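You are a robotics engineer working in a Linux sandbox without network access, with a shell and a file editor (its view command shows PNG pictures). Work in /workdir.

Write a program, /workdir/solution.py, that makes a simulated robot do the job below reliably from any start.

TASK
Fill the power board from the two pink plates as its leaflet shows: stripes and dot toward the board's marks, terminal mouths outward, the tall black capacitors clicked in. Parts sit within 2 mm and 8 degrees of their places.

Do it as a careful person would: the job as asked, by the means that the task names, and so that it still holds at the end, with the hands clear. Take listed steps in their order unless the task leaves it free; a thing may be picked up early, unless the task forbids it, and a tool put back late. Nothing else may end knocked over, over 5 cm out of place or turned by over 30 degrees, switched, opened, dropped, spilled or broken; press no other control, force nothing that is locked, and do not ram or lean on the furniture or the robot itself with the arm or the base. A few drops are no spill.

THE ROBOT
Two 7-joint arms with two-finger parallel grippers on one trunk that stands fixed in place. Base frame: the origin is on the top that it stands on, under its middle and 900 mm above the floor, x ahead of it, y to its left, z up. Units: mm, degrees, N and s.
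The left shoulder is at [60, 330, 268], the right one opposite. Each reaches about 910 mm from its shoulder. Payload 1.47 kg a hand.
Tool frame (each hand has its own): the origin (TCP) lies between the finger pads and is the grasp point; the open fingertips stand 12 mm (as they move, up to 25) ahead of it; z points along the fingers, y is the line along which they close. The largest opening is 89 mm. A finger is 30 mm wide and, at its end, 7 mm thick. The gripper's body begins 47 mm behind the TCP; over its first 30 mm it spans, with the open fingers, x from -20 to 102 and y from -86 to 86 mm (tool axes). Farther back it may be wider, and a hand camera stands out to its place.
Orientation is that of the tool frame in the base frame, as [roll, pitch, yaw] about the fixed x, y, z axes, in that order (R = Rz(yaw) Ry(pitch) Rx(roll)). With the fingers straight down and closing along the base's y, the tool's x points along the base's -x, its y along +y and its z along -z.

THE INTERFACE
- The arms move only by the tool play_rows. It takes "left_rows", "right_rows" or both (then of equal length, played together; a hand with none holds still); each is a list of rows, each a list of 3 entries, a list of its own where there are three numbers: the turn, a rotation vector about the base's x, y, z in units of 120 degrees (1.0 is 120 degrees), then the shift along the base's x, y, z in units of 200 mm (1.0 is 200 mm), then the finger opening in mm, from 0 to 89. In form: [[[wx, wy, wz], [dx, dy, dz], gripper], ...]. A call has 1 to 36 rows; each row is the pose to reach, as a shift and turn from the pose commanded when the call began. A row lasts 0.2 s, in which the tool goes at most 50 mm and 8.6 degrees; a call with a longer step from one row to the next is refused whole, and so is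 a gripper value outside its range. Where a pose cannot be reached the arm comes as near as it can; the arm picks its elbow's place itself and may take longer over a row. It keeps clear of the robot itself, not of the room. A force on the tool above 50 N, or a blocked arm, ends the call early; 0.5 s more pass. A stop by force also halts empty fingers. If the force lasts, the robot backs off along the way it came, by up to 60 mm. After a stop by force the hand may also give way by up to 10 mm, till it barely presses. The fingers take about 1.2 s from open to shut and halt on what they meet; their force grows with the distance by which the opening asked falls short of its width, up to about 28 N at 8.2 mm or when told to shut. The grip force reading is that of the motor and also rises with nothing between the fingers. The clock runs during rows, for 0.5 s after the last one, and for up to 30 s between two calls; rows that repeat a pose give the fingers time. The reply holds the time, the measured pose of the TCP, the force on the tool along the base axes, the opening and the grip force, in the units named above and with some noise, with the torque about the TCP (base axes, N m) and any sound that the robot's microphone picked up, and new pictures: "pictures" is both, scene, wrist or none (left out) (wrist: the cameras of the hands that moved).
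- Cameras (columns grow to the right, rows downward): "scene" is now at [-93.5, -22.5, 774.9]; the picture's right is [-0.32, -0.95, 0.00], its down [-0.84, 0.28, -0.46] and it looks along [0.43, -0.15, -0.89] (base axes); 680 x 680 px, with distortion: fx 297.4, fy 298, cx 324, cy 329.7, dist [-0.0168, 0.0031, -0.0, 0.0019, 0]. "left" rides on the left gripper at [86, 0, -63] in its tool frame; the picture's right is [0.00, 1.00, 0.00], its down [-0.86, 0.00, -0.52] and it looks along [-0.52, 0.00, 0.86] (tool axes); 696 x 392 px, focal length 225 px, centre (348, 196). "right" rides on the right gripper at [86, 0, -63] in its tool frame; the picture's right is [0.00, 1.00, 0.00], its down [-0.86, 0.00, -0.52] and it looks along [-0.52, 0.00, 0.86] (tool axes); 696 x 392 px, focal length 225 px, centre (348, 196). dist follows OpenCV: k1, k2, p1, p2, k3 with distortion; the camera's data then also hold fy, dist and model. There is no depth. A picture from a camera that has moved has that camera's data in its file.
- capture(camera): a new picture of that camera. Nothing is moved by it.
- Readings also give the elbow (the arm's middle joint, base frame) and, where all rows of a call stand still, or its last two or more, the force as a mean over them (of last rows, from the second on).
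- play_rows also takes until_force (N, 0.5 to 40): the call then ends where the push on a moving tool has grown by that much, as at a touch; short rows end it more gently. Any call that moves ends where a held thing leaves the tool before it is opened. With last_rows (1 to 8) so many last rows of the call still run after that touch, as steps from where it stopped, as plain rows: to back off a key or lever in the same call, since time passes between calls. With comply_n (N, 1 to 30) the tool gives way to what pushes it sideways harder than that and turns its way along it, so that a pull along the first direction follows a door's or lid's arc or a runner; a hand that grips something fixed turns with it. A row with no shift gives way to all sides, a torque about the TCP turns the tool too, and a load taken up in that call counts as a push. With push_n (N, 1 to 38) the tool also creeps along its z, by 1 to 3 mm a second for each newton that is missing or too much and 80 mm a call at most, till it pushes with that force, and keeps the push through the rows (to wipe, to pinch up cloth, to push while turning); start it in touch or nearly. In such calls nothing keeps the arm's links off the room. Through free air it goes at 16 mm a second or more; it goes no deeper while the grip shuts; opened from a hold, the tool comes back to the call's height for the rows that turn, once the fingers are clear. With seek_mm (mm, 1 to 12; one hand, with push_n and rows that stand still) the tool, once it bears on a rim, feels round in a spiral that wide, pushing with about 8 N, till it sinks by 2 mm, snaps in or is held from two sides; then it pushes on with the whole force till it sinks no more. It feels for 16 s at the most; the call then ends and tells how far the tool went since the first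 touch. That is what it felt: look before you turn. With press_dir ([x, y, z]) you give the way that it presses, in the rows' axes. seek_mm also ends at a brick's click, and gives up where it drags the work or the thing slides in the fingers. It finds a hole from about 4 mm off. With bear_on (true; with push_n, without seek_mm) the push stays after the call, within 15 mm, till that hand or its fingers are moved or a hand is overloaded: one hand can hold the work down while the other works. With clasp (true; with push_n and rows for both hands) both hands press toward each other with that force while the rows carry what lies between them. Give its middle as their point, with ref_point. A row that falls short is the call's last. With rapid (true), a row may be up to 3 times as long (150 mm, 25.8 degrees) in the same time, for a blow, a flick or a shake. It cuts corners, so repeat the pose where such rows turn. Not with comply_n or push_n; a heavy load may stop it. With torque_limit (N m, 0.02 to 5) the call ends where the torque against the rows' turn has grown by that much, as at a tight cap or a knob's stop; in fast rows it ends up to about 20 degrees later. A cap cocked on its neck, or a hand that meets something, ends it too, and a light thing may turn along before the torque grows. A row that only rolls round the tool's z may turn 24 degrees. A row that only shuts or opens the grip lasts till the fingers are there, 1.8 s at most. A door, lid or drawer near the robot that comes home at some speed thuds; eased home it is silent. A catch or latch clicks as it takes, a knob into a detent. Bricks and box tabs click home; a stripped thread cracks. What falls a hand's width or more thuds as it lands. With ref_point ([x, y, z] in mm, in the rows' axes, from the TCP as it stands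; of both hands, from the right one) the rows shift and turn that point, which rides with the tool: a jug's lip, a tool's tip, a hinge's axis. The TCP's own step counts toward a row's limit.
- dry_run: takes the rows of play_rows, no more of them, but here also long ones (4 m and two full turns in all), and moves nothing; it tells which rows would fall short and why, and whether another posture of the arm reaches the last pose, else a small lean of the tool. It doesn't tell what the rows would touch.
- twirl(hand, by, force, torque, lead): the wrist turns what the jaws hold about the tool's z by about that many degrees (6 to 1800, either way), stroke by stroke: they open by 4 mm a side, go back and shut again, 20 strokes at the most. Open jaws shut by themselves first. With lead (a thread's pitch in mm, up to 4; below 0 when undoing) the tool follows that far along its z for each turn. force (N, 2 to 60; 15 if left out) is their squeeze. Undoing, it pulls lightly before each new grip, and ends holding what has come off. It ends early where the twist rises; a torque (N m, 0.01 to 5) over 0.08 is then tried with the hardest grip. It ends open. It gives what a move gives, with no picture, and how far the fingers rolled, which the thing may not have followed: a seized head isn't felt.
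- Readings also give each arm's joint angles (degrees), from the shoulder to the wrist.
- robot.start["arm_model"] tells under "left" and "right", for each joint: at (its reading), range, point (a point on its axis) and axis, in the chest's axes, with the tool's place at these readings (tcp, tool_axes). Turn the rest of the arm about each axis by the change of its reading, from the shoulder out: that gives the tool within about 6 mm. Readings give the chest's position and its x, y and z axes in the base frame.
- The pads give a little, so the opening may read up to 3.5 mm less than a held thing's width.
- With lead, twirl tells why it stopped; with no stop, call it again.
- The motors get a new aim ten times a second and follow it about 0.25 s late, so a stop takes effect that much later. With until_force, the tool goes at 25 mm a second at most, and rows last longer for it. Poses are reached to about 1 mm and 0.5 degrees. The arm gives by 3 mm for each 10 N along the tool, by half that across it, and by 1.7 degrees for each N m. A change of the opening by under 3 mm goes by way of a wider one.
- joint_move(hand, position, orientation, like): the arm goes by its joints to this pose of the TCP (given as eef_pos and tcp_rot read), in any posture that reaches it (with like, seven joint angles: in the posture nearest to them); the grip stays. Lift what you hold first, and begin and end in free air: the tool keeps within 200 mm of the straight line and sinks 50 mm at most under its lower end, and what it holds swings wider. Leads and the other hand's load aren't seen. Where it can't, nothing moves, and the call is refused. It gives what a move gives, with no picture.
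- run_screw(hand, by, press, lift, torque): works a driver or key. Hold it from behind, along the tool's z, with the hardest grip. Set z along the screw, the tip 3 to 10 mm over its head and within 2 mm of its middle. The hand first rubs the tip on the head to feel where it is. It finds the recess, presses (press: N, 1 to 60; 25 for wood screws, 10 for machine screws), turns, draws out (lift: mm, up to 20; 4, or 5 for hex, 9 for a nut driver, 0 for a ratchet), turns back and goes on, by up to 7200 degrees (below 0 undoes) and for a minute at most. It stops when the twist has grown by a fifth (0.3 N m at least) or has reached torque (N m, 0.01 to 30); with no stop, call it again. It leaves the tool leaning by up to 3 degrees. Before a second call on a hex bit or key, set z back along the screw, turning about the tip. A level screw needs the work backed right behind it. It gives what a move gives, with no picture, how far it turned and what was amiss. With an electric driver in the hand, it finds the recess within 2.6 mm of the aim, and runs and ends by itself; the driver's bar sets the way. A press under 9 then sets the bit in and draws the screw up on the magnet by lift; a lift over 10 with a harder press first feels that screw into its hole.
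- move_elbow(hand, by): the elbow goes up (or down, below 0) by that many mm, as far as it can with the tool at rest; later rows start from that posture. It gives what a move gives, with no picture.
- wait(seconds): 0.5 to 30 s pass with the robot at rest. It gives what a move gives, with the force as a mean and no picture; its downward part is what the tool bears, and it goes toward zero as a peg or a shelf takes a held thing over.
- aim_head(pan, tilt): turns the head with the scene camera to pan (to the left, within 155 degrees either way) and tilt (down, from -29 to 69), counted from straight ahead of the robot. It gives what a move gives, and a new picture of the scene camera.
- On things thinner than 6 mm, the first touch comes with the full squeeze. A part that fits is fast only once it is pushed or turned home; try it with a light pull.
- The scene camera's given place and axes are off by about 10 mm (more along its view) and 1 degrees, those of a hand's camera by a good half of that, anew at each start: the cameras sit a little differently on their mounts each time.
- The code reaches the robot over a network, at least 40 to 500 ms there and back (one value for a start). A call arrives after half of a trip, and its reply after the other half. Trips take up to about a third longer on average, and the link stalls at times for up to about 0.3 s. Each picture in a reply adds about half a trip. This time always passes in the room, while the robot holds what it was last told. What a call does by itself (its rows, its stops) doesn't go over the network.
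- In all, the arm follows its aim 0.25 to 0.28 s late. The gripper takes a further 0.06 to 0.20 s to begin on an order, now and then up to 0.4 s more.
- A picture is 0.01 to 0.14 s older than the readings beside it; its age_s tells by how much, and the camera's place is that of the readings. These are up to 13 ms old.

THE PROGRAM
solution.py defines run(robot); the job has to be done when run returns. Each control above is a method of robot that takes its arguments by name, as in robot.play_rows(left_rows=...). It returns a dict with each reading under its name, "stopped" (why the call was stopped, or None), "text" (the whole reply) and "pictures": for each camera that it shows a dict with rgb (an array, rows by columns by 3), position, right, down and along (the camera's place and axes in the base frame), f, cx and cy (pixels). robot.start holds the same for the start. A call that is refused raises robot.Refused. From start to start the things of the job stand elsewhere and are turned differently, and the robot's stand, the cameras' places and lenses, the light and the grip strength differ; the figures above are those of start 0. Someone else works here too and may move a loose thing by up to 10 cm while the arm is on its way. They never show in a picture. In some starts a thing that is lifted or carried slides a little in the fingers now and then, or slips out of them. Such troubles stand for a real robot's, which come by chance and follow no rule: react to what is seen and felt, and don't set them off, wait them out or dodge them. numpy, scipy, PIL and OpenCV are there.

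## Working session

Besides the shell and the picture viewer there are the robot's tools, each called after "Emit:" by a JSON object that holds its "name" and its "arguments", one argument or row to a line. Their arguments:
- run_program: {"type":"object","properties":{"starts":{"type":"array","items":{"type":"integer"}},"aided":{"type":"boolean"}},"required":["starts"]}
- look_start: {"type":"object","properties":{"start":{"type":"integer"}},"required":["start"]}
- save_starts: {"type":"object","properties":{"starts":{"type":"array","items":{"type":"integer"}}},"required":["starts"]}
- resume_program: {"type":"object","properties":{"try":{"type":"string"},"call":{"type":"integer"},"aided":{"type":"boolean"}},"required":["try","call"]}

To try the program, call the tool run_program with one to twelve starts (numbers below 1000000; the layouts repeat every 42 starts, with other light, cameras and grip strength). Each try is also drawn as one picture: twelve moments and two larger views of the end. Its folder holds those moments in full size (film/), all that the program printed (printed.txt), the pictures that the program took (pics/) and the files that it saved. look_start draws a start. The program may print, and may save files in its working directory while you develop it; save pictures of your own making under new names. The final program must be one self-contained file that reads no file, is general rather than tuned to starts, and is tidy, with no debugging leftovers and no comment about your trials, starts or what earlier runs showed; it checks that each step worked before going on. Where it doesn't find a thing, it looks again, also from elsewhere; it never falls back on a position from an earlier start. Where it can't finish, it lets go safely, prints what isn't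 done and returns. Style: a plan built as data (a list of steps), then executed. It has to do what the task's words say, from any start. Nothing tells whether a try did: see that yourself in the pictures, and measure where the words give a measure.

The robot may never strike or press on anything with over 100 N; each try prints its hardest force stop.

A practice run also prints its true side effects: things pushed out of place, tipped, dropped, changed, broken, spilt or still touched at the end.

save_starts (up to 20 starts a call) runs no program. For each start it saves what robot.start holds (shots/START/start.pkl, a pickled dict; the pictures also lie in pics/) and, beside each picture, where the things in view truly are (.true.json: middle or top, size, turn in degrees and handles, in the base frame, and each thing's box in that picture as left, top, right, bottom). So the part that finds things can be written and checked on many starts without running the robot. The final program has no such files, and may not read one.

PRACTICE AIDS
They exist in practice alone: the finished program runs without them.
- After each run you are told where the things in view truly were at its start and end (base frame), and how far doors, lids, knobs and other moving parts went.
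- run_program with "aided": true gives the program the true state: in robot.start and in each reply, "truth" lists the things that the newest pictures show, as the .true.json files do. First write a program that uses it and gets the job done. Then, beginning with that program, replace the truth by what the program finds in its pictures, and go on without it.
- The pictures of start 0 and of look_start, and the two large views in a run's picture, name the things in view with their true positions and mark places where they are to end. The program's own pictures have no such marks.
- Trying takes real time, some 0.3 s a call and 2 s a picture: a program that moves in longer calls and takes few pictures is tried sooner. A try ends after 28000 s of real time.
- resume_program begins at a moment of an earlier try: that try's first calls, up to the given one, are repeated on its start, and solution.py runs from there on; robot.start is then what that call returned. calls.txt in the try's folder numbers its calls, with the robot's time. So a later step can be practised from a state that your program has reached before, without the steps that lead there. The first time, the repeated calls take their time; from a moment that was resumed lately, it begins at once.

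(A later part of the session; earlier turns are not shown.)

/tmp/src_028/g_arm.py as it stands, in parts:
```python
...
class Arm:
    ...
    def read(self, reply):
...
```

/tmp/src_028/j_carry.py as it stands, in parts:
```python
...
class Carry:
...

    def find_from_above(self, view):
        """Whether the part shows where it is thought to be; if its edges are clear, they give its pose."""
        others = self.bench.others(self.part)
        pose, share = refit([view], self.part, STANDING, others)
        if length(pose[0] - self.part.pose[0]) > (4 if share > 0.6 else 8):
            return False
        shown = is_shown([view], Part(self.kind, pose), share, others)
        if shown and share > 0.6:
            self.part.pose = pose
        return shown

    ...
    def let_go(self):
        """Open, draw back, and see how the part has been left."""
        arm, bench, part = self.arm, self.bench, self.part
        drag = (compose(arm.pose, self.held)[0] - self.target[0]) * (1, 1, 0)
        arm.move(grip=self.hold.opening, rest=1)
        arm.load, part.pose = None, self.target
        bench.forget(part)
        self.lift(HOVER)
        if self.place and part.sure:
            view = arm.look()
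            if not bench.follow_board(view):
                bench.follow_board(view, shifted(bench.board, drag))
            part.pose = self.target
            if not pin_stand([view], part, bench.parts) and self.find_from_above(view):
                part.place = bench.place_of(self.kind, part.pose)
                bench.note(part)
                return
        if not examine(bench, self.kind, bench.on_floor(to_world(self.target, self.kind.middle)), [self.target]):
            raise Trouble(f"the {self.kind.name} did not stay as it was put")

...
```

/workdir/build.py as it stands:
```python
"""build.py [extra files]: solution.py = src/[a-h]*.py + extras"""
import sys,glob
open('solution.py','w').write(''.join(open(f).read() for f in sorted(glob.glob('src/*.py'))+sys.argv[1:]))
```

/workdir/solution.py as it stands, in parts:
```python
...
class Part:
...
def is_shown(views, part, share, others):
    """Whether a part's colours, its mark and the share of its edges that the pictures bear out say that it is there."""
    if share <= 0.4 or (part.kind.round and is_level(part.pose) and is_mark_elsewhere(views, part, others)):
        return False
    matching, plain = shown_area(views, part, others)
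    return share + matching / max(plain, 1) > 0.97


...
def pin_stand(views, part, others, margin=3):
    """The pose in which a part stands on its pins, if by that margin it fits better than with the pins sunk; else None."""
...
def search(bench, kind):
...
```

View /workdir/v/top.png

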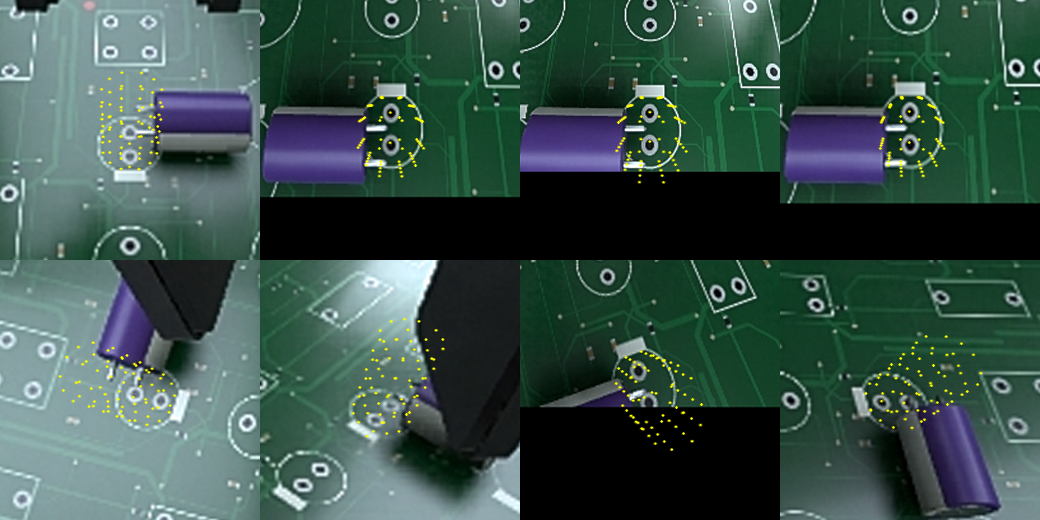

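```bash
cd /workdir && sed -n 1,60p src/f_look.py && cat > t_dist.py <<'E'
import glob,re,collections,numpy as np
D=collections.defaultdict(list)
for f in sorted(glob.glob('runs/02[578]_*/log.txt')):
    L=open(f).read().split('\n')
    for i,l in enumerate(L):
        m=re.match(r'\s+find_from_above (\w+) colour ([\d.]+)',l)
        if m:
            sh=[];j=i-1
            while 'fit_part' in L[j] and len(sh)<(2 if '028' in f else 1):
                k=re.match(r'\s+fit_part (.*) share ([\d.]+)',L[j]);sh.append(float(k.group(2)));name=k.group(1);j-=1
            after='let_go' in L[i+1]
            if m.group(1)=='True': D[name,after].append((round(max(sh)+float(m.group(2)),2),max(sh),f[5:17],i))
for k in sorted(D):
    v=sorted(D[k]);print(k,len(v),'median %.2f'%v[len(v)//2][0],[(a,b,c[:3]+c[-3:],d) for a,b,c,d in v[:4]])
E
python t_dist.py; grep -h "is_there" runs/027_*/log.txt | head -5; cat t_chk.py
```

```text
# ---------------------------------------------------------------- recognising parts by their colours

BODY, RIM, OUTLINE = range(3)
ZONES = np.tile([BODY, BODY, RIM, OUTLINE], 80)
SPINS = np.arange(-180, 180, 2)


def portrait(kind, eye, step):
    """A part as seen from `eye` in its frame: points, their colours, and their zones: body, outline or a rim round it."""
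    reach = length(np.ptp(kind.ranges, axis=1)) / 2 + 5
    axes = np.linalg.svd((eye - kind.middle)[None])[2][::-1]
    rays = grid(reach, reach, step) @ axes + kind.middle - eye
    entries = np.array([solid.entry(eye, rays) for solid in kind.solids])
    depth, shown = entries.min(axis=0), entries.argmin(axis=0)
    gap, (rows, cols) = distance_transform_edt(np.isinf(depth), step, return_indices=True)
    zones = np.select([gap == 0, gap <= 1.2], [BODY, OUTLINE], RIM)
    colours = np.array([colour_index(solid.colour) for solid in kind.solids])[shown[rows, cols]]
    colours[zones == OUTLINE] = EDGE
    return (eye + rays * depth[rows, cols][..., None])[gap < 4], colours[gap < 4], zones[gap < 4]


@lru_cache(maxsize=None)
def sketch(kind, direction):
    """The points and colours of a portrait, cut down to random ones in the order of ZONES."""
    points, colours, zones = portrait(kind, np.array(direction) / length(direction) * 170 + Z * 15, 1.0)
    chosen, random = np.zeros(len(ZONES), int), np.random.default_rng(0)
    for zone in (BODY, RIM, OUTLINE):
        chosen[ZONES == zone] = np.resize(random.permutation(np.flatnonzero(zones == zone)), np.sum(ZONES == zone))
    return points[chosen], colours[chosen]


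def likeness(views, kind, rotation, places, count):
    """For each place, how much the pictures look as if the part were there, up to 1."""
    total, seen = np.zeros((2, len(places), 3))
    zones = np.eye(3, dtype=np.float32)[ZONES[:count]]
    for view in views:
        toward = (view.pose[0] - places) @ rotation - Z * 15
        directions = np.round(3 * toward / np.linalg.norm(toward, axis=1, keepdims=True))
        _, firsts, groups = np.unique(directions @ (1, 8, 64), return_index=True, return_inverse=True)
        for group, first in enumerate(firsts):
            points, colours = (array[:count] for array in sketch(kind, tuple(directions[first])))
            fits, free = view.colour_at(places[groups == group, None] + points @ rotation.T, colours)
            total[groups == group] += fits @ zones
            seen[groups == group] += free @ zones
    weights = (0.35, -0.15, 0.65) if kind.solids[0].colour in ("grey", "mirror") else (0.75, -0.5, 0.25)
    return (total / np.maximum(seen, 0.4 * len(views) * zones.sum(axis=0))) @ weights


def shown_area(views, part, others):
    """The area in mm2, summed over the pictures, in which the part shows its own colours; and that in plain view."""
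    matching = plain = 0.0
    for view in views:
        points, colours, zones = portrait(part.kind, to_local(part.pose, view.pose[0]), 0.5)
        points, colours = to_world(part.pose, points[zones == BODY]), colours[zones == BODY]
        fits, free = view.colour_at(points, colours)
        free = free * ~covered(view, points, others)
        matching, plain = matching + fits @ free / 4, plain + free.sum() / 4
    return matching, plain


('bridge rectifier', False) 19 median 1.83 [(1.23, 0.67, '025315', 1045), (1.5, 0.68, '025297', 1368), (1.58, 0.81, '025315', 1018), (1.61, 0.78, '025311', 1253)]
('bridge rectifier', True) 10 median 1.76 [(1.57, 0.9, '027393', 260), (1.61, 1.0, '025317', 235), (1.64, 0.89, '027396', 236), (1.7, 0.8, '027391', 231)]
('film capacitor', False) 27 median 1.89 [(1.79, 1.0, '025297', 122), (1.81, 0.86, '027384', 234), (1.83, 1.0, '027396', 162), (1.84, 0.98, '027396', 121)]
('film capacitor', True) 24 median 1.66 [(1.49, 0.59, '027393', 180), (1.51, 0.72, '027387', 156), (1.51, 0.79, '027387', 197), (1.52, 0.85, '025317', 193)]
('filter capacitor', False) 106 median 1.68 [(1.09, 0.66, '027383', 1301), (1.19, 0.58, '028383', 158), (1.24, 0.82, '028391', 390), (1.28, 0.63, '027380', 912)]
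('filter capacitor', True) 43 median 1.30 [(1.2, 0.59, '028391', 151), (1.21, 0.59, '027380', 498), (1.21, 0.9, '025297', 487), (1.23, 0.59, '028380', 151)]
('fuse holder', False) 44 median 1.68 [(1.54, 0.82, '028396', 642), (1.58, 0.87, '028391', 162), (1.58, 0.89, '028383', 577), (1.59, 0.85, '027389', 583)]
('fuse holder', True) 16 median 1.66 [(1.5, 0.82, '027387', 1969), (1.59, 0.86, '025315', 623), (1.62, 0.85, '027393', 762), (1.63, 0.84, '028383', 776)]
('mains terminal', False) 12 median 1.90 [(1.68, 0.76, '025315', 254), (1.81, 0.9, '027389', 241), (1.83, 0.9, '025317', 244), (1.88, 0.95, '027393', 269)]
('mains terminal', True) 12 median 1.64 [(1.55, 0.78, '025317', 275), (1.56, 0.76, '027387', 288), (1.57, 0.87, '025311', 279), (1.58, 0.83, '027389', 272)]
('output relay', False) 38 median 1.75 [(1.03, 0.59, '025315', 1088), (1.05, 0.74, '025311', 1323), (1.1, 0.62, '025317', 1074), (1.34, 0.81, '025317', 1046)]
('output relay', True) 17 median 1.49 [(1.22, 0.79, '025311', 403), (1.34, 0.87, '025315', 416), (1.35, 0.87, '025317', 444), (1.35, 0.94, '025311', 444)]
('output terminal', False) 24 median 1.82 [(1.67, 0.93, '025311', 290), (1.71, 0.94, '025315', 297), (1.75, 0.91, '025315', 340), (1.78, 0.98, '027396', 330)]
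('output terminal', True) 24 median 1.50 [(1.22, 0.73, '027396', 321), (1.27, 0.77, '025315', 329), (1.32, 0.78, '025311', 322), (1.34, 0.8, '025311', 363)]
('regulator', False) 16 median 1.55 [(1.38, 0.72, '025315', 724), (1.4, 0.73, '027396', 1086), (1.41, 0.79, '027383', 1905), (1.42, 0.84, '025317', 716)]
('regulator', True) 11 median 1.25 [(1.09, 0.76, '027393', 903), (1.1, 0.69, '027396', 1119), (1.2, 0.88, '027383', 1938), (1.22, 0.9, '025317', 751)]
('ring choke', False) 25 median 1.66 [(1.34, 0.72, '025315', 962), (1.37, 0.59, '025317', 950), (1.39, 0.88, '025297', 1285), (1.49, 0.79, '025311', 1198)]
('ring choke', True) 13 median 1.67 [(1.4, 0.69, '027380', 710), (1.41, 0.66, '027391', 1161), (1.49, 0.73, '027380', 1202), (1.57, 0.79, '027389', 705)]
('snap-in capacitor', False) 29 median 1.84 [(1.57, 0.78, '027383', 2087), (1.66, 0.81, '025297', 798), (1.68, 0.73, '027383', 2183), (1.69, 0.82, '025311', 1057)]
('snap-in capacitor', True) 24 median 1.42 [(1.3, 0.78, '025311', 1048), (1.39, 0.94, '027389', 950), (1.39, 0.98, '027380', 844), (1.4, 0.83, '025317', 798)]
('transformer', False) 20 median 1.72 [(1.22, 0.51, '025317', 991), (1.27, 0.54, '025315', 1004), (1.5, 0.6, '025297', 1327), (1.55, 0.8, '025311', 1239)]
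('transformer', True) 12 median 1.58 [(1.34, 0.67, '027387', 2013), (1.42, 0.79, '027389', 660), (1.43, 0.66, '025315', 668), (1.44, 0.65, '027396', 962)]
  is_there film capacitor True share 0.94 colour 0.62 [-0.07  0.29 -0.    0.46 -0.05 -0.51] [0.1  0.65 0.2 ]
  is_there film capacitor True share 0.91 colour 0.77 [ 0.15  0.59  0.06  0.63 -0.06 -0.01] [-0.63  0.88  0.52]
  is_there bridge rectifier True share 0.78 colour 0.85 [-0.03  0.2  -0.02 -0.09 -0.5  -0.96] [-0.28  0.66 -0.03]
  is_there mains terminal True share 0.83 colour 0.60 [-0.82 -0.38 -0.08  0.36 -0.46  1.63] [ 0.31 -0.19  0.98]
  is_there output terminal True share 0.84 colour 0.62 [ 0.34  0.59  0.22  0.61  0.14 -0.57] [ 0.04  0.16 -0.21]
from cases import *
from multiprocessing import Pool
from types import SimpleNamespace as NS
def go(run):
    out=[]
    for run,c,V,p,o in cases(('there','left','above'),run):
        p0=p.pose
        if c['tag']=='there': r=is_there(V,p,o)
        else: r=(c['tag']=='above' or not pin_stand(V,p,o)) and Carry.find_from_above(NS(part=p,kind=p.kind,bench=NS(others=lambda *a:o)),V[0])
        r=bool(r) and (c['tag']=='above' or length(p.pose[0]-p0[0])<3.2 and angle_between(p.pose[1],p0[1])<6)
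        out.append((c['tag'],bool(on_pins(c)),r,run[-3:],p.kind.name))
    return out
R=sum(Pool(2).map(go,['025_start297','025_start311','025_start315','025_start317']),[])
print(Counter(r[:3] for r in R));print([r for r in R if r[1]==r[2]])
```

```bash
cd /workdir && cat > t_dist.py <<'E'
import glob,re,collections,numpy as np
D=collections.defaultdict(list)
for f in sorted(glob.glob('runs/02[578]_*/log.txt')):
    L=open(f).read().split('\n')
    for i,l in enumerate(L):
        m=re.match(r'\s+find_from_above (\w+) colour ([\d.]+)',l)
        if m:
            sh=[];j=i-1
            while 'fit_part' in L[j] and len(sh)<(2 if '028' in f else 1):
                k=re.match(r'\s+fit_part (.*) share ([\d.]+)',L[j]);sh.append(float(k.group(2)));name=k.group(1);j-=1
            after='left' if 'let_go' in L[i+1] else 'take'
            if m.group(1)=='True': D[name,after].append((max(sh),float(m.group(2)),f[5:17],i))
        m=re.match(r'\s+is_there (.*) (True|False) share ([\d.]+) colour ([\d.]+)',l)
        if m: D[m.group(1),'there'+m.group(2)].append((float(m.group(3)),float(m.group(4)),f[5:17],i))
for k in sorted(D):
    v=sorted(D[k])
    if 'False' in k[1]: v=v[::-1]
    if any(w in k[0] for w in ('filter','fuse','snap')): print(k,len(v),'median %.2f'%v[len(v)//2][0],[(a,b,c[:3]+c[-3:],d) for a,b,c,d in v[:7]])
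    elif k[1]=='left': print(k,len(v),[a for a,*_ in v[:6]])
E
python t_dist.py; grep -n "round" src/d_parts.py | head
```

```text
('bridge rectifier', 'left') 10 [0.8, 0.87, 0.89, 0.9, 0.92, 0.96]
('film capacitor', 'left') 24 [0.59, 0.65, 0.68, 0.69, 0.72, 0.74]
('filter capacitor', 'left') 43 median 0.92 [(0.59, 0.61, '028391', 151), (0.59, 0.62, '027380', 498), (0.59, 0.64, '028380', 151), (0.62, 0.61, '028383', 149), (0.85, 0.6, '027396', 540), (0.87, 0.48, '025317', 528), (0.87, 0.71, '027393', 680)]
('filter capacitor', 'take') 106 median 0.93 [(0.58, 0.61, '028383', 158), (0.63, 0.65, '027380', 912), (0.66, 0.43, '027383', 1301), (0.67, 0.84, '028384', 184), (0.68, 0.76, '027387', 1255), (0.69, 0.81, '027383', 606), (0.7, 0.79, '025311', 548)]
('filter capacitor', 'thereFalse') 5 median 0.59 [(0.64, 0.2, '028391', 275), (0.6, 0.16, '028383', 184), (0.59, 0.14, '027380', 873), (0.57, 0.31, '027387', 1692), (0.43, 0.41, '027387', 1688)]
('filter capacitor', 'thereTrue') 94 median 0.80 [(0.52, 0.55, '027383', 1451), (0.62, 0.68, '025317', 871), (0.64, 0.65, '028387', 596), (0.65, 0.62, '025317', 872), (0.67, 0.6, '025297', 947), (0.69, 0.69, '025317', 1104), (0.69, 0.7, '025317', 1134)]
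('fuse holder', 'left') 16 median 0.86 [(0.82, 0.68, '027387', 1969), (0.83, 0.82, '027389', 614), (0.84, 0.79, '028383', 776), (0.84, 0.82, '025311', 862), (0.84, 0.86, '025317', 614), (0.84, 0.86, '027384', 1007), (0.85, 0.77, '027393', 762)]
('fuse holder', 'take') 44 median 0.88 [(0.75, 0.9, '028387', 268), (0.77, 0.96, '027396', 836), (0.78, 0.85, '028384', 488), (0.78, 0.87, '028380', 260), (0.8, 0.85, '027396', 713), (0.81, 0.8, '027391', 688), (0.81, 0.8, '027391', 831)]
('fuse holder', 'thereFalse') 1 median 0.43 [(0.43, 0.51, '027387', 1689)]
('fuse holder', 'thereTrue') 31 median 0.84 [(0.66, 0.75, '025317', 1105), (0.72, 0.76, '025317', 874), (0.74, 0.69, '025311', 1123), (0.76, 0.78, '025297', 1441), (0.79, 0.66, '025311', 1381), (0.79, 0.74, '025297', 948), (0.79, 0.8, '027380', 950)]
('mains terminal', 'left') 12 [0.66, 0.76, 0.78, 0.79, 0.81, 0.83]
('output relay', 'left') 17 [0.71, 0.79, 0.83, 0.84, 0.84, 0.86]
('output terminal', 'left') 24 [0.73, 0.77, 0.78, 0.8, 0.8, 0.86]
('regulator', 'left') 11 [0.69, 0.76, 0.88, 0.9, 0.9, 0.91]
('ring choke', 'left') 13 [0.66, 0.69, 0.73, 0.79, 0.82, 0.82]
('snap-in capacitor', 'left') 24 median 0.93 [(0.78, 0.52, '025311', 1048), (0.83, 0.57, '025317', 798), (0.85, 0.55, '025315', 805), (0.87, 0.53, '025311', 1092), (0.89, 0.52, '027393', 947), (0.89, 0.55, '027391', 1249), (0.9, 0.52, '025297', 789)]
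('snap-in capacitor', 'take') 29 median 0.93 [(0.73, 0.95, '027383', 2183), (0.78, 0.79, '027383', 2087), (0.81, 0.85, '025297', 798), (0.82, 0.87, '025311', 1057), (0.83, 0.86, '025317', 807), (0.89, 0.94, '027396', 1131), (0.9, 0.85, '027396', 1175)]
('snap-in capacitor', 'thereFalse') 1 median 0.50 [(0.5, 0.56, '027387', 1691)]
('snap-in capacitor', 'thereTrue') 66 median 0.79 [(0.44, 0.59, '027387', 1690), (0.44, 0.71, '027383', 1449), (0.5, 0.69, '027383', 1450), (0.5, 0.71, '027383', 1539), (0.52, 0.73, '027383', 1540), (0.6, 0.61, '025317', 878), (0.63, 0.59, '025317', 1139)]
('transformer', 'left') 12 [0.63, 0.64, 0.65, 0.66, 0.67, 0.68]
6:    Only `crisp` solids have edges to measure by; `tone` is 1 or -1 for a mark brighter or darker than all round it.
134:    pointer: tuple = None   # of a round part: points on the mark that tells its turn, and the mark's tone
141:        self.round = self.pointer is not None
143:        if self.round:
152:    sure: bool = True       # which way round it is
175:def round_spans(diameter, low, high):
190:              round_spans(16, 6, 24), pointer=(np.c_[arc(7, np.arange(-36, 37, 3)), np.full(25, 24.2)], 1))
191:FUSE = Kind("fuse holder", fuse_solids(), pin_pair(3.75), [(94, 8)], round_spans(14, 5, 17), two_way=True,
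200:               round_spans(25, 15, 39), clicks=True,
213:    depth = kind.ranges[1, 1] if kind.round and abs(up[2]) < 0.5 else -(kind.hull @ up).min()
```

```bash
cd /workdir && export OMP_NUM_THREADS=1 OPENBLAS_NUM_THREADS=1 && cat ed.py && python - <<'E'
p='src/j_carry.py';s=open(p).read()
def rep(a,b):
    global s
    assert s.count(a)==1,a
    s=s.replace(a,b)
rep("def find_from_above(self, view):","def find_from_above(self, view, least_share=0.0):")
rep("        shown = is_shown([view], Part(self.kind, pose), share, others)\n","        shown = share > least_share and is_shown([view], Part(self.kind, pose), share, others)\n")
rep("""            if not pin_stand([view], part, bench.parts) and self.find_from_above(view):
""","""            least_share = 0.7 if self.kind.round else 0.0       # the ring printed on the board looks like a can's foot
            if not pin_stand([view], part, bench.parts) and self.find_from_above(view, least_share):
""")
open(p,'w').write(s)
E
python build.py && python - <<'E'
import ast,re,importlib.util
src=open('solution.py').read()
print(len(src.split('\n')),'lines; longest',max(map(len,src.split('\n'))))
spec=importlib.util.spec_from_file_location('solution','solution.py');m=importlib.util.module_from_spec(spec);import sys;sys.modules['solution']=m;sys.dont_write_bytecode=True;spec.loader.exec_module(m)
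t=ast.parse(src);names=set()
for n in ast.walk(t):
    if isinstance(n,(ast.FunctionDef,ast.ClassDef)): names.add(n.name)
    if isinstance(n,(ast.Import,ast.ImportFrom)): names|={(a.asname or a.name) for a in n.names}
for n in t.body:
    if isinstance(n,ast.Assign):
        names|={x.id for tg in n.targets for x in ast.walk(tg) if isinstance(x,ast.Name)}
print('unused',[n for n in names if len(re.findall(r'\b'+n+r'\b',src))<2])
print([l for l in src.split('\n') if re.search(r'\bopen\(|pickle|truth|LOG|imwrite|practice|trial',l)])
print(m.TIME_LIMIT,len(m.PLAN))
E
rm -rf /tmp/src_029; cp -r src /tmp/src_029; cp solution.py solution_029.bak; df -h /workdir | tail -1; du -sh runs
```

```text
def sub(f,a,b):
    f='/workdir/src/'+f+'.py';s=open(f).read();assert s.count(a)==1,(f,a[:80],s.count(a));open(f,'w').write(s.replace(a,b))
def swap(f,first,last,b):
    """replace from the line starting with `first` up to (not including) `last`"""
    f='/workdir/src/'+f+'.py';s=open(f).read();assert s.count(first)==1,(f,first,s.count(first));i=s.index(first);j=s.index(last,i+1) if last else len(s);open(f,'w').write(s[:i]+b+s[j:])
2499 lines; longest 129
unused ['__post_init__']
[]
3000 25
/dev/vda        252G  4.4G   77G   6% /
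2.7G	runs
```

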